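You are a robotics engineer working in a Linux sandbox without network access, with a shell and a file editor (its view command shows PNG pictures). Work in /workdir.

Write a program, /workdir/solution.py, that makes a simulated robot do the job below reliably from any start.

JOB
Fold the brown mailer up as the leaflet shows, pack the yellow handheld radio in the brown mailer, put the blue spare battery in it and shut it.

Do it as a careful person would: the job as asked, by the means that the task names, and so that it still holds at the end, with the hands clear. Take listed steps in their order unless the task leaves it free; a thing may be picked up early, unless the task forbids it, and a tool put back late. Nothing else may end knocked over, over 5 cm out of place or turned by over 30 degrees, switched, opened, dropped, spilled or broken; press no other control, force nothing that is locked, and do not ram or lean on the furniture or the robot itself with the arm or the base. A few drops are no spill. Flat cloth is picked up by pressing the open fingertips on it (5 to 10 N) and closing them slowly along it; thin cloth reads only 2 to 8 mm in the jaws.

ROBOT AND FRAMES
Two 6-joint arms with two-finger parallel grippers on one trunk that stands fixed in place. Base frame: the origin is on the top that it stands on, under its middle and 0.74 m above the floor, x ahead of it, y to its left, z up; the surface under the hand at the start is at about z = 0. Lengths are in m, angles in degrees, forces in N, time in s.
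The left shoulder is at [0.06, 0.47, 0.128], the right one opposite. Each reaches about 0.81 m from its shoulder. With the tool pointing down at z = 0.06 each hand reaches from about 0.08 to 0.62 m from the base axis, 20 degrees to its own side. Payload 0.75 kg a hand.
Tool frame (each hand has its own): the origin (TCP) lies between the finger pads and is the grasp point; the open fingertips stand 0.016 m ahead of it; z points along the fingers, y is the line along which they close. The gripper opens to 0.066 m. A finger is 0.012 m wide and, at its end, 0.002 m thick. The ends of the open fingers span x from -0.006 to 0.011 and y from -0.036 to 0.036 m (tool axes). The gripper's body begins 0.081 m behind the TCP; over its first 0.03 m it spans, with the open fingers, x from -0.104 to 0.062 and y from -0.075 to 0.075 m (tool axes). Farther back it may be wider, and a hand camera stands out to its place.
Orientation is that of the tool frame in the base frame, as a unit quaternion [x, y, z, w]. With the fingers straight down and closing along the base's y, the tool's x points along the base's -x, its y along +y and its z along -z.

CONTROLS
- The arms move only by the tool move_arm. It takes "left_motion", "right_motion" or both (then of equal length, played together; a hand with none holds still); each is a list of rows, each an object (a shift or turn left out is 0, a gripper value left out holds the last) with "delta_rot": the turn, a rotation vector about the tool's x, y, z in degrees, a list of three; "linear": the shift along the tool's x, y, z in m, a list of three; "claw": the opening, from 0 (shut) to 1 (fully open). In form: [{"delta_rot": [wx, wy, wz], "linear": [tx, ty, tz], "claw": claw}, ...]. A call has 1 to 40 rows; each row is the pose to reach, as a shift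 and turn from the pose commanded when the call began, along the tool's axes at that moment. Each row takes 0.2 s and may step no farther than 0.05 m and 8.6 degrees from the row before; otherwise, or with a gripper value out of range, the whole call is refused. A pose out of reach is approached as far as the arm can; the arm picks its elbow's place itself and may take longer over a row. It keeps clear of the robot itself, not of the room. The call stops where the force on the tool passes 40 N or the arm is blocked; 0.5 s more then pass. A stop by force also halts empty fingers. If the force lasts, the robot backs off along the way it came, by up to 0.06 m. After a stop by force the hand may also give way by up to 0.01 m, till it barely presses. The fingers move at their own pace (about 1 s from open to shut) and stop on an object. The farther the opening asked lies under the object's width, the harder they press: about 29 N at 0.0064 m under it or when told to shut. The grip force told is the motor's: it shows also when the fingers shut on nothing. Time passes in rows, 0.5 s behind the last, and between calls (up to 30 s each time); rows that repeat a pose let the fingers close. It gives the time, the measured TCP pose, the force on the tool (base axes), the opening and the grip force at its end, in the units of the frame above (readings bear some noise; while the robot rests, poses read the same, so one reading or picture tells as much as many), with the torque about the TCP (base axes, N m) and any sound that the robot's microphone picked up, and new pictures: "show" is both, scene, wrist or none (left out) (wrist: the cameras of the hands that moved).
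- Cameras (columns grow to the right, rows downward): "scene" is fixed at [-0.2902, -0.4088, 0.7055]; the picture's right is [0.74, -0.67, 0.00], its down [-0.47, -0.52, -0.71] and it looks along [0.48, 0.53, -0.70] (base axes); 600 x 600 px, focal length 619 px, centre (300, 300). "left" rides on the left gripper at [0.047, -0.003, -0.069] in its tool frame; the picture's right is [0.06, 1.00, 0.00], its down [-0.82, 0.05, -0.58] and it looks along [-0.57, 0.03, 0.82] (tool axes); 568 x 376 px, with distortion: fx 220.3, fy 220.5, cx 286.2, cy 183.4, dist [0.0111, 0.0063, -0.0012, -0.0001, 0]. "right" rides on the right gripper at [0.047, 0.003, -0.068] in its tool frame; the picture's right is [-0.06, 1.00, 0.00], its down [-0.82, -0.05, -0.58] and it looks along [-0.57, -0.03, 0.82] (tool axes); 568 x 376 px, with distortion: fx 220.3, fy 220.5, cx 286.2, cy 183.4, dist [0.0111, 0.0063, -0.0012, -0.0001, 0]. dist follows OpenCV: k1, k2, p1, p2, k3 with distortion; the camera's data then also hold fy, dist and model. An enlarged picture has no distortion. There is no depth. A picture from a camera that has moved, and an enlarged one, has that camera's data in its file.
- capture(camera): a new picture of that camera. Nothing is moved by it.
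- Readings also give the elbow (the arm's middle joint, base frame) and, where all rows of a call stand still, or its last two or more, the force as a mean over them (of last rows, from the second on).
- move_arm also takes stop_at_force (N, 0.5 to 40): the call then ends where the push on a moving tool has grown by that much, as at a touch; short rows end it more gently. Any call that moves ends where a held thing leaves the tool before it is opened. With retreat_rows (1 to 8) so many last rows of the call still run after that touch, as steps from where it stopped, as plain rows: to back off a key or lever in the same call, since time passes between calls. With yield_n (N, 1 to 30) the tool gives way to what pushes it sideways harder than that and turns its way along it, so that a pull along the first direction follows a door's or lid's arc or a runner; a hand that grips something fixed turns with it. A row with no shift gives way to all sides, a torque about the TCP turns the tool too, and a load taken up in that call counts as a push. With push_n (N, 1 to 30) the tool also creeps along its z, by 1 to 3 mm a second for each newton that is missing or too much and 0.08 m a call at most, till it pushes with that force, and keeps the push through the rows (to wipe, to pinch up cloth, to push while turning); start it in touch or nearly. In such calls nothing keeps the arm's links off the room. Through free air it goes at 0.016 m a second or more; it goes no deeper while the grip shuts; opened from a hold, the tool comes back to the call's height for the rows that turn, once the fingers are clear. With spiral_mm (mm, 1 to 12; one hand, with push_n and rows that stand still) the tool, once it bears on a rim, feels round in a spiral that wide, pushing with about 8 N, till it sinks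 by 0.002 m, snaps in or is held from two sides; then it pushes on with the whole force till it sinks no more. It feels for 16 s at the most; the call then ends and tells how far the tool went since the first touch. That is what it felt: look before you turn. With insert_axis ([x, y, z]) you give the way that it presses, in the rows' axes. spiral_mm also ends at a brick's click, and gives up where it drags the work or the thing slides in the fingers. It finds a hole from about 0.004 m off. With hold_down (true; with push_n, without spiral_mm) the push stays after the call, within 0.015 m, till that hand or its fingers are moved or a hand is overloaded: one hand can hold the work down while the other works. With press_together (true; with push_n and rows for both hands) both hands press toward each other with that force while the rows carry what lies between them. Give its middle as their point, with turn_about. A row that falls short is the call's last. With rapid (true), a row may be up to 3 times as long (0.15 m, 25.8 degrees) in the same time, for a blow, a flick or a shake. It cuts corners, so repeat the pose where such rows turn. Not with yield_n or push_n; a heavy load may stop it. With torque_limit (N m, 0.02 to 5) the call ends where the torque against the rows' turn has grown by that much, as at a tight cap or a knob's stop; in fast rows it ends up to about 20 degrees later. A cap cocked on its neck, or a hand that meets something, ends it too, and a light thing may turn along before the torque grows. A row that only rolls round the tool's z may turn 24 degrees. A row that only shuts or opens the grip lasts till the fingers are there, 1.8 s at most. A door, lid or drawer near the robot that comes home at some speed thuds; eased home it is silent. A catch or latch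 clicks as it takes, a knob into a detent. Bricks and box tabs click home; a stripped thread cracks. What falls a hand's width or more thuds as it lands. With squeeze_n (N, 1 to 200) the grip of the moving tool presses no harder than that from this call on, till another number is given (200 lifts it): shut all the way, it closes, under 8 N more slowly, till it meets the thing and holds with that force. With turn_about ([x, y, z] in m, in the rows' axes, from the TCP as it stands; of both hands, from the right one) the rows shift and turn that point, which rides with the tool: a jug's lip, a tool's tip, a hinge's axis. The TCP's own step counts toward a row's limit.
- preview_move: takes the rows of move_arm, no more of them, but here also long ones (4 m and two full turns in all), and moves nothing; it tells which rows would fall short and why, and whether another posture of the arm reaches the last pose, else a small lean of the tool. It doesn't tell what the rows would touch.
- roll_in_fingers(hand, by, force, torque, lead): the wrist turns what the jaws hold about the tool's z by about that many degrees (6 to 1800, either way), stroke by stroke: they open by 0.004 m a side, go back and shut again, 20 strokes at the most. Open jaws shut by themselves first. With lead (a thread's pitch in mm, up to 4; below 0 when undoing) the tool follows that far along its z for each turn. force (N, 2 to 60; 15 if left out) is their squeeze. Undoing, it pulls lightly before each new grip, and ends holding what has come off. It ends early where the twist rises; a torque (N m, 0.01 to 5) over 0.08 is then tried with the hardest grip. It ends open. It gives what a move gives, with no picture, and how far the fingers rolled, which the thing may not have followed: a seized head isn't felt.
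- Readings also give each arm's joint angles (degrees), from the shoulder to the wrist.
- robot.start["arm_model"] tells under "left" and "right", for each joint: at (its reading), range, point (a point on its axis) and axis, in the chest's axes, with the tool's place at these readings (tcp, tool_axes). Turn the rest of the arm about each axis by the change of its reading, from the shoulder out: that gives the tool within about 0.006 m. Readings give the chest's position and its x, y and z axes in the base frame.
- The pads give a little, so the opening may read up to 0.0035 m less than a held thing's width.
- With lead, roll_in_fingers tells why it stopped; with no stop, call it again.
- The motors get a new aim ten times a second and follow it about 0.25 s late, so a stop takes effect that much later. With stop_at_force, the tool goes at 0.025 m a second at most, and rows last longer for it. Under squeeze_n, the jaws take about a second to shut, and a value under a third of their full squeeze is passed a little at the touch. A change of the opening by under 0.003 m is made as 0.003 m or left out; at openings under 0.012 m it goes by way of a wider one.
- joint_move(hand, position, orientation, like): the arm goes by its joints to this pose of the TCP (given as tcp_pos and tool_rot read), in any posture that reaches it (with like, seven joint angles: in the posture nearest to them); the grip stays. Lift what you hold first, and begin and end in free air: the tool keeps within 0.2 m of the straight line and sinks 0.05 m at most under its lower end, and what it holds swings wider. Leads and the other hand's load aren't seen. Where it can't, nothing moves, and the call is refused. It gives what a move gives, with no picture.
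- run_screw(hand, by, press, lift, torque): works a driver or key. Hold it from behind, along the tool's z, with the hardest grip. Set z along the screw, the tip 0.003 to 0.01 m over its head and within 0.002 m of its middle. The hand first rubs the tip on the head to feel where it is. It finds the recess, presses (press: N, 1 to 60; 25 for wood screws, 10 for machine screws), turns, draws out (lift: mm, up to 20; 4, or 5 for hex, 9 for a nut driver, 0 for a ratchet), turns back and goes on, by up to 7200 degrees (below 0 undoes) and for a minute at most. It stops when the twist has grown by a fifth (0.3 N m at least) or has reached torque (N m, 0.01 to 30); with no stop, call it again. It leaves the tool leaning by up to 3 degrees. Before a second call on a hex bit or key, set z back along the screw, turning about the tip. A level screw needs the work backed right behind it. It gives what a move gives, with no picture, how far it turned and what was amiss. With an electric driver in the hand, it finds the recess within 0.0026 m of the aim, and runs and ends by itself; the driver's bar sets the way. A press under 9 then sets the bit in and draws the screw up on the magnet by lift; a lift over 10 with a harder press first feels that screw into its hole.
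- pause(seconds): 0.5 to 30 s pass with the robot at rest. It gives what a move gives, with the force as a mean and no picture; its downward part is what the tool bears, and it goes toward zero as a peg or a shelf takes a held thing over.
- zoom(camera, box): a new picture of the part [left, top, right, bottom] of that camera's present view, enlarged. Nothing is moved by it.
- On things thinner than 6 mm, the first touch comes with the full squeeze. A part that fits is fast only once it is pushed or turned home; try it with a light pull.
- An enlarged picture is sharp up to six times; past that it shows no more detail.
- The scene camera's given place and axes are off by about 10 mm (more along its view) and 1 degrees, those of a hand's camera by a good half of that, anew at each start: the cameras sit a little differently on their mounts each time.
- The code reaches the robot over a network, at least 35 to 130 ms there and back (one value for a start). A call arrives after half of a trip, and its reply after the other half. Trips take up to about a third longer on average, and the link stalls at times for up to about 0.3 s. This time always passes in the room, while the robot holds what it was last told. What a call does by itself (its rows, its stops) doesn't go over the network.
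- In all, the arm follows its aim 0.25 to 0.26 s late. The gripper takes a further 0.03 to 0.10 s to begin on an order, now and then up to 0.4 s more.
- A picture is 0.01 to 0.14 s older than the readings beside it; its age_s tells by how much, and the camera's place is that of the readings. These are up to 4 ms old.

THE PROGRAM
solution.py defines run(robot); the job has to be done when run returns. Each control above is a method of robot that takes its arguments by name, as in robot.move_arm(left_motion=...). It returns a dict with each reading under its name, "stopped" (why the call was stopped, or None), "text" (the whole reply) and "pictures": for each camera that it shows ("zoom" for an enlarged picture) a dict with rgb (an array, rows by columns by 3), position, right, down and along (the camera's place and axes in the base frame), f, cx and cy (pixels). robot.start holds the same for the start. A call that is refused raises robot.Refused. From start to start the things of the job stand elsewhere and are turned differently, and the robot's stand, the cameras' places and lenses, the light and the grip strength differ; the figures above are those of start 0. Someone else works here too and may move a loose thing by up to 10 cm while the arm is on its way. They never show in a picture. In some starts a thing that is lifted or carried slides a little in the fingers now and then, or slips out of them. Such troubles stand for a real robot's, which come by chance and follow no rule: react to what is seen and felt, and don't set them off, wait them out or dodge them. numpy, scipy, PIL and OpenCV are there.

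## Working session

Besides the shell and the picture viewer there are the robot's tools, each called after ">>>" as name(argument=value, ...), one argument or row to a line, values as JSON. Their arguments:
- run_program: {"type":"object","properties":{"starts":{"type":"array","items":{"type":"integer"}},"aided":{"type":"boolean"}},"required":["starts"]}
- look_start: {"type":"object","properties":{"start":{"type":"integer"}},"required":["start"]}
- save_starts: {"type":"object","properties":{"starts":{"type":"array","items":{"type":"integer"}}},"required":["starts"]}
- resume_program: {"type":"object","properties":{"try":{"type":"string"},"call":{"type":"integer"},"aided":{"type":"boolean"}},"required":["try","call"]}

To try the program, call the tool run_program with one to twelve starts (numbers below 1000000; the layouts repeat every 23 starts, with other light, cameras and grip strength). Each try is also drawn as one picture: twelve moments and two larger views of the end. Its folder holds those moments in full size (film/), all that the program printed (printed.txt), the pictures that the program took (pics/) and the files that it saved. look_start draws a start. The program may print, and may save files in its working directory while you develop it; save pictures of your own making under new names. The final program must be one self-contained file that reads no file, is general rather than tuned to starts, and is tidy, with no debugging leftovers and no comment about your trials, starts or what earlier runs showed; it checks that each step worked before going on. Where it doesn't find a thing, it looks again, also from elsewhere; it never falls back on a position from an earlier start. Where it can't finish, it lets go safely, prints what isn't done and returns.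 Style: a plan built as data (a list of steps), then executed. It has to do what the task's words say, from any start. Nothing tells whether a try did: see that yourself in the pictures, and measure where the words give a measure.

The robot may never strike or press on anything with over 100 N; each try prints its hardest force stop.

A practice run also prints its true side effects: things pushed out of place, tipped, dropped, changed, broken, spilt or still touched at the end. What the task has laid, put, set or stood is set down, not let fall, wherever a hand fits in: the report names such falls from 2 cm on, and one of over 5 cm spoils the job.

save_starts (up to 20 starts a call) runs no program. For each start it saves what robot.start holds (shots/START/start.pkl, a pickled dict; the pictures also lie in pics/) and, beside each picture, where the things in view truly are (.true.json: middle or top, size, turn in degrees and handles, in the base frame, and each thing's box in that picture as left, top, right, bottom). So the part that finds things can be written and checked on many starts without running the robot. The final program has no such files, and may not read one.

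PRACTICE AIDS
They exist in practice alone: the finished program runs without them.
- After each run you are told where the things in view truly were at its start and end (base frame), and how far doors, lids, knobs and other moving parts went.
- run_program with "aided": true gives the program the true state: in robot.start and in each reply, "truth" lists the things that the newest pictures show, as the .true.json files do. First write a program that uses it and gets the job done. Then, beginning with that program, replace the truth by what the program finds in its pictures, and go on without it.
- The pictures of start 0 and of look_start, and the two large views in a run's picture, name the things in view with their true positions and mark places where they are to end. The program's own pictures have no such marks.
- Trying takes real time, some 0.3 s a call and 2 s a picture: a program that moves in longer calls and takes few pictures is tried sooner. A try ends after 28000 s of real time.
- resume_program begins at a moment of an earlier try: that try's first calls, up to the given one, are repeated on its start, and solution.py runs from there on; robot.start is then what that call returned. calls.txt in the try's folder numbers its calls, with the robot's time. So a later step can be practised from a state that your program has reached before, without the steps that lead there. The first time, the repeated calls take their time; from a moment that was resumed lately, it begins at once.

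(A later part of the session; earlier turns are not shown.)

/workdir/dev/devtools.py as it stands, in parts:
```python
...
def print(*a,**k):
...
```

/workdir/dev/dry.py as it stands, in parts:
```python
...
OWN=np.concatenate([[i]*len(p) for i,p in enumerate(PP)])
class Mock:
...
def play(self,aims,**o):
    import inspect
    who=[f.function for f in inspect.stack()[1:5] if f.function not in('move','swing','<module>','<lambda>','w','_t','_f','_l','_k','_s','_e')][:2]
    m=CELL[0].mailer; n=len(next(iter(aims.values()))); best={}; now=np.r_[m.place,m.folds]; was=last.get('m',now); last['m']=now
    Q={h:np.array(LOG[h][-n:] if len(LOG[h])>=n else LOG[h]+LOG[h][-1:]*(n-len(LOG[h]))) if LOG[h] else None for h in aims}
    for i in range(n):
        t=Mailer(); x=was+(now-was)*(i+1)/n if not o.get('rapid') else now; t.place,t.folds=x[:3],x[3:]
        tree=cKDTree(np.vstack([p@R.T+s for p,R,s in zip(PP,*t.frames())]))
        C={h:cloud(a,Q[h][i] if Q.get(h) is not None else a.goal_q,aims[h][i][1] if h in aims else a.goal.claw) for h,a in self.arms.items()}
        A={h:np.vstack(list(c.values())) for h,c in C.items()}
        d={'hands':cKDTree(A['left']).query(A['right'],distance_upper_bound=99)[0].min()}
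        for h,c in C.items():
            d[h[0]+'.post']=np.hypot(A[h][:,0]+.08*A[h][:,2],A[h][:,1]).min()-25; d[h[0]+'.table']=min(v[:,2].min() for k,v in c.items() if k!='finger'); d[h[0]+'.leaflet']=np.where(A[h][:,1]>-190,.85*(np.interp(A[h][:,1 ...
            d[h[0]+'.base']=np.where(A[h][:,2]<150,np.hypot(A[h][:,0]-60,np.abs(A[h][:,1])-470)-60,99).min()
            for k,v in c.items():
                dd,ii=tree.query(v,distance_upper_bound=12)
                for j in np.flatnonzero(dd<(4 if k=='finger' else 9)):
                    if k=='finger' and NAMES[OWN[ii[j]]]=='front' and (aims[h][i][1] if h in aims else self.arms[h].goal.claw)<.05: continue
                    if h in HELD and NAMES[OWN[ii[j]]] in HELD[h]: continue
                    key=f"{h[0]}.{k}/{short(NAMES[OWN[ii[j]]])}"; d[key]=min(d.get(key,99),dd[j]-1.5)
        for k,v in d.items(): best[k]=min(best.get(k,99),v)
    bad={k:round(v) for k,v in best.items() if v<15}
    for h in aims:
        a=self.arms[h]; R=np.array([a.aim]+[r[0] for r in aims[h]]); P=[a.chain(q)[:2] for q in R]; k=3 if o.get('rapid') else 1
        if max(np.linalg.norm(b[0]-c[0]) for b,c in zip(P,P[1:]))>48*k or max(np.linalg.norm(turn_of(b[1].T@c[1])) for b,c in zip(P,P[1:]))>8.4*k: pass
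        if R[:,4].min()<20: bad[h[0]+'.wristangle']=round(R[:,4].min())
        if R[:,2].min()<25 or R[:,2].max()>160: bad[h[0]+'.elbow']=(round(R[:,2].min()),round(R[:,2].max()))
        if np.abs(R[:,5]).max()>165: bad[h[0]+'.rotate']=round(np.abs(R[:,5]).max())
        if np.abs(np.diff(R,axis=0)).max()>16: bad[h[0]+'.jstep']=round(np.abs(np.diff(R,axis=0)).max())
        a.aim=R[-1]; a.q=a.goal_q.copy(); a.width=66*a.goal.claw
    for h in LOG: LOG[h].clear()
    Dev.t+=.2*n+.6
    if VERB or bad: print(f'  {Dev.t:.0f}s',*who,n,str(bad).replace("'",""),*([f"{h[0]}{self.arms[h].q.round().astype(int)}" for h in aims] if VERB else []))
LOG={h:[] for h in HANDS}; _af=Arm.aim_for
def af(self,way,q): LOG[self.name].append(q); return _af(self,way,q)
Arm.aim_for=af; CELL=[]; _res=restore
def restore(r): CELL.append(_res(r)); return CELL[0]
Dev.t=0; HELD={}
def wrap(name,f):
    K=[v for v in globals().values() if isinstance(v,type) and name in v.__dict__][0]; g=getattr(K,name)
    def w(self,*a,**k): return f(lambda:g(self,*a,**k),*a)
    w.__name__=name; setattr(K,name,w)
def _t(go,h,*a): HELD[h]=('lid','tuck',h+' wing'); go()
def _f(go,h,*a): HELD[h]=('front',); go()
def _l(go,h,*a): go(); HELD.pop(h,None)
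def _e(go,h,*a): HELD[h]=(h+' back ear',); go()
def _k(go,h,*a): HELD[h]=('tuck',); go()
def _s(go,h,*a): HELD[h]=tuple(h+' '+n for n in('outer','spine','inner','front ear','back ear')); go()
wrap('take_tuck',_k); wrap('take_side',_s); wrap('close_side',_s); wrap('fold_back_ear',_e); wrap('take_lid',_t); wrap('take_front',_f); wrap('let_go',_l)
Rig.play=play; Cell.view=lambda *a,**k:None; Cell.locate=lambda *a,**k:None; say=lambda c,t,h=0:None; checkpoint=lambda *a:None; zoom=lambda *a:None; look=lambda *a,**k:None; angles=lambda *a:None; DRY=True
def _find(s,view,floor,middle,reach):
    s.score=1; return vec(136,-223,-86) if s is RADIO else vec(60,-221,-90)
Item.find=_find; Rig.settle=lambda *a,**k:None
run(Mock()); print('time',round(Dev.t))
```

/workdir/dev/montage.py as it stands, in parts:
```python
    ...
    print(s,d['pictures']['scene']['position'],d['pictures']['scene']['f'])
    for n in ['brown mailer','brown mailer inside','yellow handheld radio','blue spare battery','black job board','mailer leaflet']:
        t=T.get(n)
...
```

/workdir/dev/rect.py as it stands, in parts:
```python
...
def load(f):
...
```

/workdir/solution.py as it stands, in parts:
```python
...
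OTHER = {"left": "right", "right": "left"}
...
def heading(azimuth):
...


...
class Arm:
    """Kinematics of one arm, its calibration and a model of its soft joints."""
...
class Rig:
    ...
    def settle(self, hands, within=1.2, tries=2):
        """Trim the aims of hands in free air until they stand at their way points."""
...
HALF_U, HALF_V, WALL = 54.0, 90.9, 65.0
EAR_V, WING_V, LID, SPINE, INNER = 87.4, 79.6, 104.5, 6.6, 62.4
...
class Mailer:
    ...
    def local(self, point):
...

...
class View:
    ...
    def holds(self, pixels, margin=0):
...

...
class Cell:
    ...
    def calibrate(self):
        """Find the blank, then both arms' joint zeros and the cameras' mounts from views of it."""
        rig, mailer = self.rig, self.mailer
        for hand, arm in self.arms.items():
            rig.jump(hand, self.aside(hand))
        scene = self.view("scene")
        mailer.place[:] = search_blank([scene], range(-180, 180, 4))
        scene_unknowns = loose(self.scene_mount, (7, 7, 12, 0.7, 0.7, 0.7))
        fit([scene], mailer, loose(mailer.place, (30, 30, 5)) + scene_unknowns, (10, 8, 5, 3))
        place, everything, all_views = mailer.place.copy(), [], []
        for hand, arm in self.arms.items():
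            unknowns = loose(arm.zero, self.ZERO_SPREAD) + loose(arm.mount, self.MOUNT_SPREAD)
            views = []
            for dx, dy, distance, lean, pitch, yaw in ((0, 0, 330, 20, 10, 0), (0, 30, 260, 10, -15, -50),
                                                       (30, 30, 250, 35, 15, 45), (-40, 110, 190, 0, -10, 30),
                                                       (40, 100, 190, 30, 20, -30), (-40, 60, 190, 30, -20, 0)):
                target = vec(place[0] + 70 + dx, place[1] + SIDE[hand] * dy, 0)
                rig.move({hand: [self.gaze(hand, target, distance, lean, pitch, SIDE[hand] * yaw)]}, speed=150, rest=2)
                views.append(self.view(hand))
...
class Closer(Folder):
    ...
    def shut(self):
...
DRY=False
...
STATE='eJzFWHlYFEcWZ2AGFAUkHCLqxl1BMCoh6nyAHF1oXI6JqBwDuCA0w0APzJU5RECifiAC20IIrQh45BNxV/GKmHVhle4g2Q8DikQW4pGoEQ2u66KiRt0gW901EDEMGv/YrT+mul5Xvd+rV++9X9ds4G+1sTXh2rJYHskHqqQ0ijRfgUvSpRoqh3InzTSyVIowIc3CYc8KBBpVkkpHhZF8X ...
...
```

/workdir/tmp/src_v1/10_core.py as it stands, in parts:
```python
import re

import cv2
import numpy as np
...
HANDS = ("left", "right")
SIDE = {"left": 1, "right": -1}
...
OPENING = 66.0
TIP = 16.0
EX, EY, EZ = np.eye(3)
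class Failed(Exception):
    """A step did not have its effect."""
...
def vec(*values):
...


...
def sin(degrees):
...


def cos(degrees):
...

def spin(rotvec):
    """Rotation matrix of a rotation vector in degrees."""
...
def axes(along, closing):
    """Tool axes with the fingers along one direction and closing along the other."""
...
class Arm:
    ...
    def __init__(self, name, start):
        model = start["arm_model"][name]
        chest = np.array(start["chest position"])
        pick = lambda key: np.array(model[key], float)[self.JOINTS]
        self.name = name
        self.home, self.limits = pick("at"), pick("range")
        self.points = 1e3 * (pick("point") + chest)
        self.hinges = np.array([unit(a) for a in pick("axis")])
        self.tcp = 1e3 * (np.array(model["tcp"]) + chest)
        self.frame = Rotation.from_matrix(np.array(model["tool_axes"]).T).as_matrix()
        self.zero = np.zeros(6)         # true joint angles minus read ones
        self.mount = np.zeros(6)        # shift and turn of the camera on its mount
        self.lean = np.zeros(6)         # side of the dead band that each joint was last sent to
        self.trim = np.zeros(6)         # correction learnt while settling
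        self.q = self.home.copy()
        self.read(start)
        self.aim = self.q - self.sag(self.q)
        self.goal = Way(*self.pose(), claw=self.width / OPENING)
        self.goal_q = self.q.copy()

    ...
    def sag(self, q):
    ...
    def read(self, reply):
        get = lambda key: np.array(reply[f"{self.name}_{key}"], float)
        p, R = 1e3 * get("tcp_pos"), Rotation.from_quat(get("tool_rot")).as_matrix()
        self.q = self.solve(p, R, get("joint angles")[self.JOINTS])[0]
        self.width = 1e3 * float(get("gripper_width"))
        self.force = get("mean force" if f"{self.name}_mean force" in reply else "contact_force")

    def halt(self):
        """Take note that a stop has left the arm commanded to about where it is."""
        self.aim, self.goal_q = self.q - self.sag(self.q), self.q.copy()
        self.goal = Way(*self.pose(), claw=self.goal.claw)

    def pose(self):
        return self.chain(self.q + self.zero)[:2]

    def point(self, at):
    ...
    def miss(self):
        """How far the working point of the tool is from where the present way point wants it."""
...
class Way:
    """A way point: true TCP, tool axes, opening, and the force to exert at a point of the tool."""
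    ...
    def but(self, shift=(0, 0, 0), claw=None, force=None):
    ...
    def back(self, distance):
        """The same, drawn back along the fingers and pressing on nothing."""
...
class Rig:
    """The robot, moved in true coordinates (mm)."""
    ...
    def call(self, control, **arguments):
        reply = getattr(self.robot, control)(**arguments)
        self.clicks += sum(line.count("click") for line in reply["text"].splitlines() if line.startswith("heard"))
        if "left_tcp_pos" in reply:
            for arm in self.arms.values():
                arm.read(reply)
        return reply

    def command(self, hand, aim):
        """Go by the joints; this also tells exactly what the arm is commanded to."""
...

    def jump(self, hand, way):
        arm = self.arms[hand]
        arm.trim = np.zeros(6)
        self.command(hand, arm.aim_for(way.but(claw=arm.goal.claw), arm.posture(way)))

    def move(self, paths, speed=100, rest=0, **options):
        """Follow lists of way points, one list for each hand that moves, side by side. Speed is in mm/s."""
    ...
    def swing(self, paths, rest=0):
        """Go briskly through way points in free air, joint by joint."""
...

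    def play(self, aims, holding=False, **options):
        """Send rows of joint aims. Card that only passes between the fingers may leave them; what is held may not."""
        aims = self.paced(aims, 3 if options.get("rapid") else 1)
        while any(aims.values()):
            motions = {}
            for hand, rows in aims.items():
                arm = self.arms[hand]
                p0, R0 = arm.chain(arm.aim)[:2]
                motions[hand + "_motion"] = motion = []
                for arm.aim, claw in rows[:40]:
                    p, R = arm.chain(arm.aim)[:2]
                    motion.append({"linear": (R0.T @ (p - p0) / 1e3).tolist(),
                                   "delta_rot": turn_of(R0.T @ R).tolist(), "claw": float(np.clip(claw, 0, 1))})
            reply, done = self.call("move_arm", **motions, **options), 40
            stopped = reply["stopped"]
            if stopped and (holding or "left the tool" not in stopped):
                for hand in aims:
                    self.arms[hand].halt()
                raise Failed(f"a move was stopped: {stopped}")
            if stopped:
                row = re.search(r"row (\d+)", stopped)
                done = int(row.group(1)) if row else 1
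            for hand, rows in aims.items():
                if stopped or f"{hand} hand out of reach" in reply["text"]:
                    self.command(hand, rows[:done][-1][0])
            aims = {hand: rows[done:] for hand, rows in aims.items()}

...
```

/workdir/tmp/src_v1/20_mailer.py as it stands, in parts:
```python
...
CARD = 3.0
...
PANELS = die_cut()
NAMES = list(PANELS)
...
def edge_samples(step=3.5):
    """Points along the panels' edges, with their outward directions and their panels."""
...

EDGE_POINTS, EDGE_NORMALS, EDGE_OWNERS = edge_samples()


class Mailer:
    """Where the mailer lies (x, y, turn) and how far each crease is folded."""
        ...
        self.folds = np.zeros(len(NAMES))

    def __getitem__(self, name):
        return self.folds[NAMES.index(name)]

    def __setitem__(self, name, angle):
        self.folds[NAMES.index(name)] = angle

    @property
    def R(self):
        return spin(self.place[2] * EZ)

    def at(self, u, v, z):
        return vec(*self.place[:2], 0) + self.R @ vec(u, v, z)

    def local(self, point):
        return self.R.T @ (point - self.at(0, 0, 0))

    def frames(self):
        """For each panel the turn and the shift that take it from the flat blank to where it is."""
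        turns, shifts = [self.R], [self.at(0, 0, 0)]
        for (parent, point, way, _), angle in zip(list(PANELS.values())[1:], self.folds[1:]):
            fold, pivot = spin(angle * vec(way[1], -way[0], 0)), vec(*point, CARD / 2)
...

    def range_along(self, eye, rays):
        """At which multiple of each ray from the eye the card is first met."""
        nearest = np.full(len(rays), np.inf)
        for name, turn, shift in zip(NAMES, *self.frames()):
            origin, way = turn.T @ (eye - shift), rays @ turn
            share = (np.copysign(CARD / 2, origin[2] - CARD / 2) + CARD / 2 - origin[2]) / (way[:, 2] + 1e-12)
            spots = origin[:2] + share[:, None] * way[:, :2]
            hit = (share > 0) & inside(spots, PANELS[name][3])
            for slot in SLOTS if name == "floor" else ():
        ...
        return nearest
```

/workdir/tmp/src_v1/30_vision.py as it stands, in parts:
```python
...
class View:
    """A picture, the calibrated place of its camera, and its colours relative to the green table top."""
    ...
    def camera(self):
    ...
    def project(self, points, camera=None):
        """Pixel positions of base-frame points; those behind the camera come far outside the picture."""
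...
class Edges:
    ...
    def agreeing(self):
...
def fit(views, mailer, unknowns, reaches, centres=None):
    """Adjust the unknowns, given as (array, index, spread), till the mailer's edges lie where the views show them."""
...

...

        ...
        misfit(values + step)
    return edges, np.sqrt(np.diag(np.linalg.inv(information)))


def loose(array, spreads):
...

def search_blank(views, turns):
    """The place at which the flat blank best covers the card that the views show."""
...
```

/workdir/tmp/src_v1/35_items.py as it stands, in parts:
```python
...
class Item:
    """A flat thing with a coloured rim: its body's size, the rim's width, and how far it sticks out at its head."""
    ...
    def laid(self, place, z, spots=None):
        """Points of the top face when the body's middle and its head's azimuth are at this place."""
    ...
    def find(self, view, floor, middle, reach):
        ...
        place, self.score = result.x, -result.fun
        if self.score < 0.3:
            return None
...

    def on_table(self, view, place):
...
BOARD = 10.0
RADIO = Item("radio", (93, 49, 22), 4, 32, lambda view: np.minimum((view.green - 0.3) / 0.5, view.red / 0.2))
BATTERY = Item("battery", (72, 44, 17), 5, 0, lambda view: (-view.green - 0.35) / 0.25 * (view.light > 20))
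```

```bash
cd /workdir && python3 - <<'E'
import re
s=open('src/10_core.py').read()
s=s.replace('''import re

import cv2''','''"""Fold a cardboard mailer, pack a radio and its spare battery in it, and shut it. Lengths are in mm, angles in degrees."""

import re
from collections import namedtuple

import cv2''')
s=s.replace('''        self.trim = np.zeros(6)         # correction learnt while settling
''','''        self.trim = np.zeros(6)         # correction learnt while settling
        self.held = None                # what the hand holds or bears on
        self.least = -1.0               # the opening under which it has lost that
''')
s=s.replace('''        self.force = get("mean force" if f"{self.name}_mean force" in reply else "contact_force")
''','')
s=s.replace('''        """Take note that a stop has left the arm commanded to about where it is."""
        self.aim, self.goal_q = self.q - self.sag(self.q), self.q.copy()
        self.goal = Way(*self.pose(), claw=self.goal.claw)
''','''        """Make the present pose the way point."""
        self.goal_q, self.trim = self.q.copy(), np.zeros(6)
        self.goal = Way(*self.pose(), claw=0.0 if self.held else min(1.0, self.width / OPENING))

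    def hold(self, thing=None, least=-1.0):
        self.held, self.least = thing, least
''')
s=s.replace('''        reply = getattr(self.robot, control)(**arguments)
''','''        try:
            reply = getattr(self.robot, control)(**arguments)
        except self.robot.Refused as refusal:
            raise Failed(f"{control} was refused: {refusal}")
''')
s=s.replace('''    def jump(self, hand, way):''','''    def halt(self):
        """Let both arms rest where they are, whatever they were last told."""
        for hand, arm in self.arms.items():
            arm.halt()
            self.command(hand, arm.q - arm.sag(arm.q))

    def jump(self, hand, way):''')
s=s.replace("def play(self, aims, holding=False, **options):","def play(self, aims, **options):")
s=s.replace('''            if stopped and (holding or "left the tool" not in stopped):
                for hand in aims:
                    self.arms[hand].halt()
                raise Failed(f"a move was stopped: {stopped}")
''','''            for hand, arm in self.arms.items():
                if arm.width < arm.least:
                    lost = arm.held
                    arm.hold()
                    raise Failed(f"the {lost} slipped out of the {hand} hand")
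            if stopped and "left the tool" not in stopped:
                raise Failed(f"a move was stopped: {stopped}")
''')
open('src/10_core.py','w').write(s)

s=open('src/20_mailer.py').read()
s=s.replace('''EDGE_POINTS, EDGE_NORMALS, EDGE_OWNERS = edge_samples()
''','''EDGE_POINTS, EDGE_NORMALS, EDGE_OWNERS = edge_samples()
CORNERS = np.array([(u, v, CARD / 2) for panel in PANELS.values() for u, v in panel[3]])
CORNER_OWNERS = np.array([index for index, panel in enumerate(PANELS.values()) for _ in panel[3]])
''')
s=s.replace('''    def range_along(''','''    def corners(self):
        turns, shifts = self.frames()
        return np.einsum("nij,nj->ni", turns[CORNER_OWNERS], CORNERS) + shifts[CORNER_OWNERS]

    def range_along(''')
s=s.replace('''    @property
    def R(self):''','''    @property
    def rise(self):
        """The lid's angle to the table behind the box."""
        return self["back"] + self["lid"]

    @property
    def R(self):''')
open('src/20_mailer.py','w').write(s)

s=open('src/30_vision.py').read()
s=s.replace('''def search_blank(''','''class Outline:
    """How much more card than table (mm2) the views show where the mailer is taken to be."""

    def __init__(self, views, mailer):
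        self.mailer, self.layers = mailer, []
        for view in views:
            p, R = view.camera()
            evidence = cv2.resize((1.0 * view.card - view.table).astype(np.float32), None, fx=0.5, fy=0.5, interpolation=cv2.INTER_AREA)
            area = (2 * np.linalg.norm(mailer.at(0, 0, 0) - p) / view.lens["f"]) ** 2
            self.layers.append((view, p, R, area * evidence))
        self.best = self.score()

    def score(self):
        corners, total = self.mailer.corners(), 0.0
        for view, p, R, evidence in self.layers:
            ahead = np.maximum(0, 21 - (corners - p) @ R[:, 2])
            pixels = np.round(8 * view.project(corners + ahead[:, None] * R[:, 2], (p, R)) - 8).astype(np.int32)
            mask = np.zeros(evidence.shape, np.uint8)
            for outline in np.split(pixels, np.flatnonzero(np.diff(CORNER_OWNERS)) + 1):
                cv2.fillPoly(mask, [outline], 1, shift=4)
            total += evidence[mask > 0].sum()
        return total

    def try_steps(self, array, steps, gain):
        """Take the best of these changes to the mailer's place or folds, if it gains enough."""
        before, scores = array.copy(), []
        for step in steps:
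            array[:] = before + step
            scores.append(self.score())
        better = max(scores) > self.best + gain
        array[:] = before + better * steps[np.argmax(scores)]
        self.best = max(scores) if better else self.best
        return better

    def search(self, panels):
        """Move the mailer and bend these panels as far as the views plainly ask for it. Tells whether they do."""
        mailer, first = self.mailer, self.best
        for _ in range(8):
            moved = False
            for size in (40, 20, 10, 5):
                moved |= self.try_steps(mailer.place, size * np.r_[np.diag((1, 1, 0.4)), -np.diag((1, 1, 0.4))], 1000)
            for name in panels:
                bend = 1.0 * (np.array(NAMES) == name)
                ways = [bend, bend - (np.array(NAMES) == "lid")] if name == "back" else [bend]
                angles = np.arange(-70, 91, 8) if name == "lid" else np.arange(0, 121, 8)
                moved |= self.try_steps(mailer.folds, [way * (angle - mailer[name]) for way in ways for angle in angles], 600)
            if not moved:
                break
        return self.best > first


def search_blank(''')
open('src/30_vision.py','w').write(s)
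E
cat > src/40_cell.py <<'E'


# ---------------------------------------------------------------- the work cell

class Cell:
    """The rig, what is known of the mailer, and the ways of looking at it and taking hold of it."""

    ZERO_SPREAD = (1.5, 0.6, 0.6, 3.5, 2.0, 4.0)
    MOUNT_SPREAD = (6, 6, 8, 0.5, 0.5, 0.5)
    SCENE_SPREAD = (7, 7, 12, 0.7, 0.7, 0.7)
    GAZES = ((0, 0, 330, 20, 10, 0), (0, 30, 260, 10, -15, -50), (30, 30, 250, 35, 15, 45),
             (-40, 110, 190, 0, -10, 30), (40, 100, 190, 30, 20, -30), (-40, 60, 190, 30, -20, 0))

    def __init__(self, robot):
        self.rig = Rig(robot)
        self.arms = self.rig.arms
        self.mailer = Mailer()
        self.scene_mount = np.zeros(6)
        self.agreement = 0.0

    # Way points

    def tip(self, spot, azimuth, tilt=0.0, slant=0.0, camera=-1, claw=0.0, finger=0, force=(0, 0, 0)):
        """A way point, in the mailer's frame, for the tip of one finger or for the middle between both.

        The fingers close along the azimuth; finger 1 is the one on that side, finger -1 the other. The wrist tilts
        toward the azimuth and slants to the left of it, and the camera is to its left (1) or right (-1).
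        """
        R = self.mailer.R @ spin(azimuth * EZ) @ spin(tilt * EY) @ spin(-slant * EX) @ axes(-EZ, camera * EX)
        at = vec(0, camera * finger * (OPENING / 2 * claw + 1), TIP)
        return Way(self.mailer.at(*spot) - R @ at, R, claw, self.mailer.R @ np.asarray(force, float), at)

    def grip(self, spot, along, camera, claw=0.0, force=(0, 0, 0)):
        """A way point, in the mailer's frame, with the fingertips at a spot, pointing along, and the camera to one side."""
        R = self.mailer.R @ axes(along, np.cross(along, camera))
        return Way(self.mailer.at(*spot) - TIP * R[:, 2], R, claw, self.mailer.R @ np.asarray(force, float))

    def aside(self, hand):
        return Way(vec(270, 380 * SIDE[hand], 220), axes(-EZ, EY))

    def gaze(self, hand, target, distance, lean, pitch, yaw):
        """A way point from which the hand's camera sees the target above the fingers."""
        R = spin(yaw * EZ) @ spin(-SIDE[hand] * lean * EX) @ spin(pitch * EY) @ axes(-EZ, EY)
        return Way(target - R @ (vec(47, 0, -69) + distance * vec(-sin(20), 0, cos(20))), R, claw=1)

    def post(self, hand):
        """A way point clear of the mailer on the hand's own side, looking at it."""
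        side, mailer = SIDE[hand], self.mailer
        tall = [side * (y - mailer.place[1]) + 65 for _, y, z in mailer.corners() if z > 150]
        spot = mailer.R.T @ vec(max(0, 210 - mailer.place[0]), side * max([150] + tall), 170)
        return self.tip(spot, 180 - mailer.place[2], 0, -side * 12, -side, claw=1)

    # Looking

    def view(self, camera):
        picture = self.rig.call("capture", camera=camera)["pictures"][camera]
        return View(picture, self.arms.get(camera), self.scene_mount)

    def calibrate(self):
        """Find the blank, then both arms' joint zeros and the cameras' mounts from views of it."""
        rig, mailer = self.rig, self.mailer
        for hand in HANDS:
            rig.jump(hand, self.aside(hand))
        scene = self.view("scene")
        mailer.place[:] = search_blank([scene], range(-180, 180, 4))
        everything, all_views = loose(self.scene_mount, self.SCENE_SPREAD), [scene]
        fit([scene], mailer, loose(mailer.place, (30, 30, 5)) + everything, (10, 8, 5, 3))
        place = mailer.place.copy()
        for hand, arm in self.arms.items():
            unknowns, views = loose(arm.zero, self.ZERO_SPREAD) + loose(arm.mount, self.MOUNT_SPREAD), []
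            for dx, dy, distance, lean, pitch, yaw in self.GAZES:
                target = vec(place[0] + 70 + dx, place[1] + SIDE[hand] * dy, 0)
                rig.move({hand: [self.gaze(hand, target, distance, lean, pitch, SIDE[hand] * yaw)]}, speed=150, rest=2)
                views.append(self.view(hand))
                if len(views) == 1:
                    mailer.place[:] = search_blank(views, place[2] + np.arange(-12, 13, 3))
                fit(views, mailer, loose(mailer.place, (12, 12, 1.5)) + unknowns,
                    (30, 30, 20, 12, 8, 4) if len(views) < 4 else (15, 8, 4), np.r_[place, np.zeros(12)])
            rig.move({hand: [self.aside(hand)]}, speed=150)
            everything += unknowns
            all_views += views
            place = mailer.place.copy() if hand == "left" else place
        edges = fit(all_views, mailer, loose(mailer.place, (20, 20, 3)) + everything,
                    (25, 15, 8, 5, 3, 3), np.r_[place, np.zeros(30)])
        self.agreement = min(e.agreeing().sum() / max(1, e.expected) for e in edges)

    def calibrated(self):
        """Whether every view of the blank has agreed with the others."""
        return self.agreement > 0.3

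    def look(self, *panels):
        """Measure the mailer's place, the folds that are still free to move, and the folds of these panels."""
        mailer = self.mailer
        views = [self.view(hand) for hand, arm in self.arms.items() if not arm.held] + [self.view("scene")]
        walls = [] if max(mailer["left outer"], mailer["right outer"]) > 85 else ["front", "back"]
        panels = [name for name in NAMES if name in (*panels, *walls, "lid")]
        spreads = [10 if name in panels else 1 for name in NAMES]
        unknowns = loose(mailer.place, (5, 5, 2)) + loose(mailer.folds, spreads)[1:]
        fit(views, mailer, unknowns, (20, 12, 8, 4, 3))
        if Outline(views, mailer).search(panels):
            fit(views, mailer, unknowns, (20, 12, 8, 4, 3))

    def folded(self, least):
        """Whether each of these panels is seen to be folded at least so far."""
        self.look(*least)
        return all(self.mailer[name] >= angle for name, angle in least.items())

    def near(self, place, distance, turn):
        off = self.mailer.place - place
        return np.hypot(*off[:2]) < distance and abs(off[2]) < turn

    def placed(self, place):
        self.look()
        return self.near(place, 30, 18)

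    # Taking hold and letting go

    def approach(self, ways):
        """Bring hands from free air to just short of these way points."""
        self.rig.swing({hand: [way.back(70), way.back(12)] for hand, way in ways.items()})

    def leave(self, hands, clear=70):
        """Draw hands back along their fingers."""
        self.rig.move({hand: [self.arms[hand].goal.back(0), self.arms[hand].goal.back(clear)] for hand in hands}, speed=200)

    def retire(self, *hands):
        """Let go and stand clear."""
        for hand in hands:
            self.release(hand)
        self.rig.swing({hand: [self.post(hand)] for hand in hands}, rest=1)

    def bear_down(self, hand, way):
        """Press on the mailer with the shut fingers."""
        arm = self.arms[hand]
        self.rig.swing({hand: [way.back(90), way.back(15)]})
        self.rig.move({hand: [way.back(0), way.but(force=-6 * EZ)]}, speed=50, rest=1)
        self.rig.move({hand: [way.but(arm.miss()[2] * EZ)]})
        arm.hold("floor")

    def take(self, hand, panel, way_to, claw=0.5, thickness=CARD):
        """Look from just short of a panel, then pinch it at the way point that way_to gives."""
        if self.arms[hand].held == panel:
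            return
        self.release(hand)
        self.rig.swing({hand: [way_to().back(100).but(claw=claw)]}, rest=1)
        self.look(panel)
        way = way_to().but(claw=claw, force=(0, 0, 0))
        self.rig.move({hand: [way.back(50)]}, speed=200)
        self.rig.move({hand: [way, way.but(claw=0)]}, speed=60, rest=3)
        self.pinched(hand, panel, thickness)

    def pinched(self, hand, thing, thickness=CARD):
        """Check by their opening that the shut fingers have this thing between them."""
        arm, least = self.arms[hand], max(1, thickness - 5)
        if not least < arm.width < thickness + 3:
            raise Failed(f"the {hand} hand did not get the {thing}; its fingers stand {arm.width:.0f} mm apart")
        arm.hold(thing, least)

    def release(self, hand):
        arm = self.arms[hand]
        if arm.held:
            way = arm.goal.back(0)
            opened = way.but(claw=0.35 if arm.least > 0 else None)
            arm.hold()
            self.rig.move({hand: [way, opened, opened, opened.back(85)]}, speed=150)

    def slide(self, hand, goal):
        """Slide the mailer to a place with the hand that holds it."""
        if self.near(goal, 5, 2):
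            return
        mailer, way, path = self.mailer, self.arms[hand].goal, []
        begin, origin, turned = mailer.place.copy(), mailer.at(0, 0, 0), mailer.R
        for share, bearing in ((0, 0), (0.25, 0), (0.5, 0), (0.75, 0), (1, 0), (1, 1)):
            mailer.place[:] = begin + share * (goal - begin)
            turn = mailer.R @ turned.T
            path.append(Way(mailer.at(0, 0, 0) + turn @ (way.p - origin), turn @ way.R, way.claw,
                            bearing * turn @ way.force, way.at))
        self.rig.move({hand: path}, speed=90)

    def withdraw(self):
        """From wherever the hands are: open them on the card, draw them out and raise them. A load stays in its hand."""
        self.rig.halt()
        for hand, arm in self.arms.items():
            if arm.held not in LOADS:
                arm.hold()
            way = arm.goal.but(claw=None if arm.held else max(0.35, arm.goal.claw))
            try:
                self.rig.move({hand: [way, way, way.back(70)]})
            except Failed:
                self.rig.halt()
        for hand, arm in self.arms.items():
            out = arm.goal.p[:2] - arm.points[0, :2]
            spot = arm.points[0, :2] + out * min(1, 420 / np.linalg.norm(out))
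            self.rig.swing({hand: [Way(vec(*spot, 240), axes(-EZ, arm.goal.R[:, 1]))]})

    def recover(self):
        """Get the hands clear and see afresh how the mailer lies."""
        self.withdraw()
        x, y, _ = self.mailer.place
        free = [hand for hand, arm in self.arms.items() if not arm.held]
        targets = {hand: vec(max(x, 150) + 50, SIDE[hand] * max(SIDE[hand] * y + 30, -80), 50) for hand in free}
        self.rig.swing({hand: [self.gaze(hand, target, 300, 20, 0, 0)] for hand, target in targets.items()}, rest=2)
        self.look()
        self.retire(*free)
E
python3 - <<'E'
s=open('/workdir/src/30_vision.py').read()
s=s.replace("    return edges, np.sqrt(np.diag(np.linalg.inv(information)))","    return edges")
open('/workdir/src/30_vision.py','w').write(s)
import json,glob,numpy as np
for k in range(23):
    T={}
    for f in glob.glob(f'/workdir/shots/{k}/pics/*.true.json'):
        for t in json.load(open(f))['things']: T[t['name']]=t
    r,b=T.get('yellow handheld radio'),T.get('blue spare battery')
    if r and b: print(k,r['centre'][:2],r['yaw'],b['centre'][:2],b['yaw'],round(1e3*np.hypot(*(np.array(r['centre'])-b['centre'])[:2])),end=' | ')
E
```

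```text
0 [0.186, -0.242] -90.0 [0.086, -0.233] -97.0 100 | 1 [0.237, -0.262] -81.0 [0.136, -0.27] -88.0 101 | 2 [0.16, -0.244] -79.0 [0.06, -0.254] -86.0 100 | 3 [0.177, -0.247] -83.0 [0.076, -0.25] -90.0 101 | 4 [0.191, -0.265] -79.0 [0.091, -0.275] -86.0 100 | 5 [0.174, -0.246] -89.0 [0.074, -0.238] -96.0 100 | 6 [0.178, -0.256] -85.0 [0.077, -0.257] -92.0 101 | 7 [0.204, -0.23] -74.0 [0.105, -0.25] -81.0 101 | 8 [0.213, -0.263] -81.0 [0.112, -0.27] -88.0 101 | 9 [0.135, -0.225] -89.0 [0.034, -0.218] -96.0 101 | 10 [0.207, -0.222] -86.0 [0.106, -0.221] -93.0 101 | 11 [0.197, -0.249] -85.0 [0.096, -0.249] -92.0 101 | 12 [0.17, -0.261] -79.0 [0.07, -0.271] -86.0 100 | 13 [0.137, -0.25] -84.0 [0.037, -0.251] -91.0 100 | 14 [0.136, -0.223] -86.0 [0.035, -0.221] -93.0 101 | 15 [0.173, -0.256] -78.0 [0.073, -0.27] -85.0 101 | 16 [0.15, -0.239] -92.0 [0.05, -0.227] -99.0 101 | 17 [0.133, -0.252] -88.0 [0.032, -0.247] -95.0 101 | 18 [0.232, -0.287] -174.0 [0.229, -0.187] 179.0 100 | 19 [0.171, -0.234] -79.0 [0.07, -0.245] -86.0 102 | 20 [0.17, -0.246] -88.0 [0.07, -0.24] -95.0 100 | 21 [0.199, -0.24] -82.0 [0.098, -0.246] -89.0 101 | 22 [0.265, -0.223] -11.0 [0.238, -0.321] -18.0 102 | 
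```

```bash
cd /workdir && python3 - <<'E'
s=open('src/40_cell.py').read()
s=s.replace('''        self.agreement = 0.0
''','''        self.agreement = 0.0
        self.fast = set()               # the panels that the side walls' tabs have made fast
''')
s=s.replace('''        walls = [] if max(mailer["left outer"], mailer["right outer"]) > 85 else ["front", "back"]
        panels = [name for name in NAMES if name in (*panels, *walls, "lid")]
        spreads = [10 if name in panels else 1 for name in NAMES]
''','''        panels = [name for name in NAMES if name in (*panels, "front", "back", "lid") and name not in self.fast]
        spreads = [10 if name in panels else 0.1 if name in self.fast else 1 for name in NAMES]
''')
open('src/40_cell.py','w').write(s)
E
cat > src/50_fold.py <<'E'


# ---------------------------------------------------------------- folding the box

class Hinge:
    """A crease along the table: a point of it, and the azimuth in which its panel lies when flat."""

    def __init__(self, u, v, azimuth):
        self.point, self.out = vec(u, v, CARD / 2), heading(azimuth)
        self.azimuth = azimuth

    def turned(self, angle, vector):
        return spin(angle * np.cross(self.out, EZ)) @ vector

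    def at(self, angle, radius, off=0.0):
        """The point at this radius, and this far off the panel's middle on its outer side."""
        return self.point + self.turned(angle, radius * self.out - off * EZ)

    def push(self, angle, force):
        return self.turned(angle, force * EZ)


class Folder(Cell):
    """The moves that make a box of the blank. Card springs back, so each crease is bent past square and held a while."""

    front_grip = (0, 0)

    def drag(self, goal):
        """Slide the flat blank to a place with a fingertip of each hand on it."""
        mailer, rig, u = self.mailer, self.rig, 85

        def fingers():
            return {hand: self.tip((u, side * 100, CARD + 0.5), 180 - mailer.place[2], 0, 10 - side * 12, -side, force=-6 * EZ)
                    for hand, side in SIDE.items()}

        first = fingers()
        self.approach(first)
        rig.move({hand: [way.back(0), way] for hand, way in first.items()}, speed=50)
        begin, paths = mailer.place.copy(), {hand: [] for hand in HANDS}
        for share in np.linspace(0, 1, 5)[1:]:
            mailer.place[:] = begin + share * (goal - begin)
            for hand, way in fingers().items():
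                paths[hand].append(way)
        rig.move(paths, speed=70, rest=1)
        left, right = (self.arms[hand].point(first[hand].at) for hand in HANDS)
        mailer.place[2] = np.degrees(np.arctan2(*(left - right)[1::-1])) - 90
        mailer.place[:2] = ((left + right) / 2 - mailer.R @ vec(u, 0, 0))[:2]
        self.leave(HANDS)
        self.retire(*HANDS)

    def crack(self, hand, hinge, radius, preload, begin, end, camera=-1):
        """Lift a panel that lies nearly flat by the grip of a finger pad on its edge, while the other hand holds the mailer.

        Returns the function that gives the finger's way point at a fold, and so far beyond the edge.
        """
        def edge(fold, beyond=0.0, force=(0, 0, 0)):
            return self.tip(hinge.at(fold, radius, 0.8) + (beyond + 1) * hinge.out, hinge.azimuth, 11, 0, camera, 1, 1, force)

        rig, other, out = self.rig, OTHER[hand], self.mailer.R @ hinge.out
        holder, begin = self.arms[other].goal, max(0, begin - 3)
        self.approach({hand: edge(begin, 7)})
        rig.settle([hand])
        rig.move({hand: [edge(begin, 6, -3 * EZ)] * 2 + [edge(begin, 0, -push * hinge.out - 3 * EZ) for push in (3, preload)],
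                  other: [holder] * 3 + [holder.but(force=holder.force + out * preload / 4)]}, speed=35, rest=1)
        self.mailer.place[:2] += out[:2] * (out @ self.arms[hand].miss())
        rig.move({hand: [edge(fold, 0, hinge.turned(fold, 2 * EZ - preload * (1 - (fold / end) ** 2 / 3) * hinge.out))
                         for fold in np.linspace(begin, end, 6)]}, speed=70)
        return edge

    # Front wall

    def pinch_front(self, hand, angle, force=(0, 0, -10)):
        """The fingers on both faces of the front wall, the wrist slanting to the hand's own side."""
        side, (v, slant) = SIDE[hand], self.front_grip
        spot = Hinge(-HALF_U, side * v, 180).at(angle, 24 + slant / 3)
        return self.tip(spot, 180, 90 - angle, -side * slant, -side, 0, 0, force)

    def lean_front(self, hand, angles, weight=10, **options):
        self.mailer["front"] = angles[-1]
        self.rig.move({hand: [self.pinch_front(hand, angle, -weight * EZ) for angle in angles]}, **options)

    def hold_front(self, hand, v=50, slant=20):
        """Pinch the front wall from above and hold it upright."""
        if self.arms[hand].held == "front":
            return
        if self.arms[OTHER[hand]].held == "front":
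            self.retire(*HANDS)
        self.front_grip = v, slant
        self.take(hand, "front", lambda: self.pinch_front(hand, self.mailer["front"]))
        self.lean_front(hand, [90 if self.fast else 86], rest=1)

    def bring(self, hand, place, *grip):
        """Slide the mailer to a place by its front wall."""
        self.hold_front(hand, *grip)
        self.slide(hand, place)

    def scoop_front(self):
        """Get the left hand's outer finger under the front wall, lift the wall and shut the fingers on it."""
        mailer, rig, hinge = self.mailer, self.rig, Hinge(-HALF_U, 25, 180)
        holder = self.tip((36, -5, CARD + 0.5), -35, 30, force=-14 * EZ)
        self.bear_down("right", holder)
        if mailer["front"] < 6:
            holder = self.arms["right"].goal
            edge = self.crack("left", Hinge(-HALF_U, 22, 180), 64.8, 13, mailer["front"], 38)
            rig.move({"left": [edge(38), edge(30, 22)], "right": [holder]})
            mailer["front"] = 8
            if not self.folded({"front": 4}):
                raise Failed("the front wall still lies flat")

        def finger(angle, radius, off=0.0, tilt=31, claw=1.0, force=0.0):
            return self.tip(hinge.at(angle, radius, off), 180, tilt, 0, -1, claw, 1, hinge.push(angle, force))

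        if self.arms["left"].goal.p[2] > 100:
            self.approach({"left": finger(12, 84)})
        path = [finger(12, 84), finger(1, 75), finger(1, 62)]
        path += [finger(angle, radius, 2.5, tilt, claw, 1.5) for angle, radius, tilt, claw in (
            (20, 55, 31, 1), (32, 52, 31, 0.9), (45, 50, 31, 0.75), (60, 48, 31, 0.6), (72, 36, 22, 0.45), (80, 24, 10, 0.3))]
        rig.move({"left": path}, speed=70)
        self.front_grip = 25, 0
        self.lean_front("left", [80], 0, rest=2)
        self.pinched("left", "front")
        self.release("right")

    def raise_front(self):
        if self.mailer["front"] < 55:
            self.scoop_front()
        self.hold_front("left", 25, 0)
        self.rig.swing({"right": [self.tip((260, -40, 80), 0, 11, claw=1, finger=1)]})
        self.lean_front("left", (95, 110, 125, 139, 145), 4, rest=1)
        self.rig.call("pause", seconds=4)
        self.lean_front("left", [95])

    # Back wall, which is steered by the lid

    def lift_lid(self, place):
        """Crease the lid so that it stands off the table and can be pinched."""
        hinge, mailer = Hinge(HALF_U + WALL, -25, 0), self.mailer

        def finger(angle, radius, force=0.0):
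            return self.tip(hinge.at(angle, radius, 1), 0, 11, -angle / 5, -1, 1, 1, hinge.turned(angle, (-force, 0, force / 3)))

        self.hold_front("left", 25, 0)
        self.lean_front("left", [118])
        self.slide("left", place)
        begin = max(0, mailer["lid"])
        self.crack("right", hinge, 162.5, 9, begin, 16 + begin / 2)
        mailer["lid"], mailer["front"] = 80, 100
        self.rig.move({"right": [finger(angle, 161, force) for angle, force in ((30, 6), (45, 5), (60, 4), (75, 3), (90, 3))],
                       "left": [self.pinch_front("left", angle) for angle in (118, 118, 115, 110, 100)]}, speed=120)
        mailer["lid"] = 36
        self.rig.move({"right": [finger(70, 168), finger(50, 185), finger(40, 200)]}, speed=150, rest=1)

    def pinch_lid(self, back, rise, force=(0, 0, 0)):
        """The right hand's fingers on both faces of the lid, reaching in over its corner."""
        spot = Hinge(HALF_U, -42, 0).at(back, WALL) + 62 * vec(cos(rise), 0, sin(rise))
        return self.tip(spot, 0, min(48, 90 - rise), -40, -1, 0, 0, force)

    def hold_lid(self):
        mailer, arm = self.mailer, self.arms["right"]
        if arm.held == "lid":
            return
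        self.rig.swing({"right": [self.pinch_lid(mailer["back"], max(45, mailer.rise)).back(115).but(claw=1)]}, rest=1)
        self.look("tuck")
        way = self.pinch_lid(mailer["back"], mailer.rise)
        mailer["lid"] = max(mailer.rise, 50) - mailer["back"]
        self.rig.move({"right": [way.back(100).but(claw=1), way.but(claw=0.7), self.pinch_lid(mailer["back"], mailer.rise)]},
                      speed=100, rest=2)
        self.pinched("right", "lid")

    def steer_back(self, steps, **options):
        """Move the back wall by the pinched lid through steps of wall angle, lid's rise, push on the wall, and weight."""
        hinge, mailer = Hinge(HALF_U, 0, 0), self.mailer
        forces = [hinge.push(back, push) - weight * hinge.turned(back, EX) for back, _, push, weight in steps]
        paths = {"right": [self.pinch_lid(back, rise, force) for (back, rise, _, _), force in zip(steps, forces)]}
        if self.arms["left"].held == "front":
            mailer["front"] = 87
            paths["left"] = [self.pinch_front("left", 87, (-force[0] / 2, 0, -10)) for force in forces]
        mailer["back"], mailer["lid"] = steps[-1][0], steps[-1][1] - steps[-1][0]
        self.rig.move(paths, speed=70, **options)

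    def raise_back(self, place):
        mailer = self.mailer
        if not self.near(place, 12, 5):
            self.bring("left", place)
        if mailer["back"] < 25:
            if self.arms["left"].held:
                self.lean_front("left", [84])
                self.release("left")
            self.bear_down("left", self.tip((38, 40, CARD + 0.5), 180, 14, claw=0.1, force=-16 * EZ))
            self.hold_lid()
            self.steer_back(((12, 52, 6, -2), (35, 56, 6, -2), (58, 60, 6, -1), (80, 62, 6, 0)), rest=1)
            self.steer_back(((62, 60, 2, 0), (48, 56, 0, 2)))
        self.hold_front("left")
        self.hold_lid()
        self.steer_back(((65, 60, 3, 2), (85, 60, 6, 2), (105, 58, 7, 2), (122, 52, 7, 2), (138, 44, 7, 2)), rest=1)
        self.rig.call("pause", seconds=5)
        self.steer_back(((120, 44, 4, 2), (100, 44, 2, 1), (76, 42, 0, 0)))
        self.release("right")
        mailer["back"], mailer["lid"] = 71, -47
        self.rig.swing({"right": [self.tip((130, -220, 170), 0, 10, -25)]}, rest=1)

    # Ears

    def fold_front_ear(self, hand, place):
        """Sweep the front ear on this hand's side in."""
        side, name, mailer = SIDE[hand], f"{hand} front ear", self.mailer
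        hinge, yaw, lean = Hinge(-HALF_U, side * EAR_V, 180), 25 * (hand == "left"), 20

        def finger(angle, force=0.0, spare=0):
            inward = hinge.push(mailer["front"], 1)
            way, normal = side * cos(angle) * EY + sin(angle) * inward, side * sin(angle) * EY - cos(angle) * inward
            off = np.interp(angle, (0, 90, 160), (12, 6, 8))
            spot = hinge.at(mailer["front"], 19) + 38 * way + (off + spare) * normal
            return self.tip(spot, side * (90 + yaw), lean * cos(yaw), -side * lean * sin(yaw), -side, force=-force * normal)

        self.bring(OTHER[hand], place)
        self.rig.swing({hand: [finger(0, spare=10).back(100)]}, rest=1)
        self.look(name)
        self.rig.move({hand: [finger(0, spare=10).back(55)]}, speed=200)
        mailer[name] = 150
        sweep = [finger(angle, 2) for angle in np.linspace(8, 156 if hand == "left" else 146, 8)]
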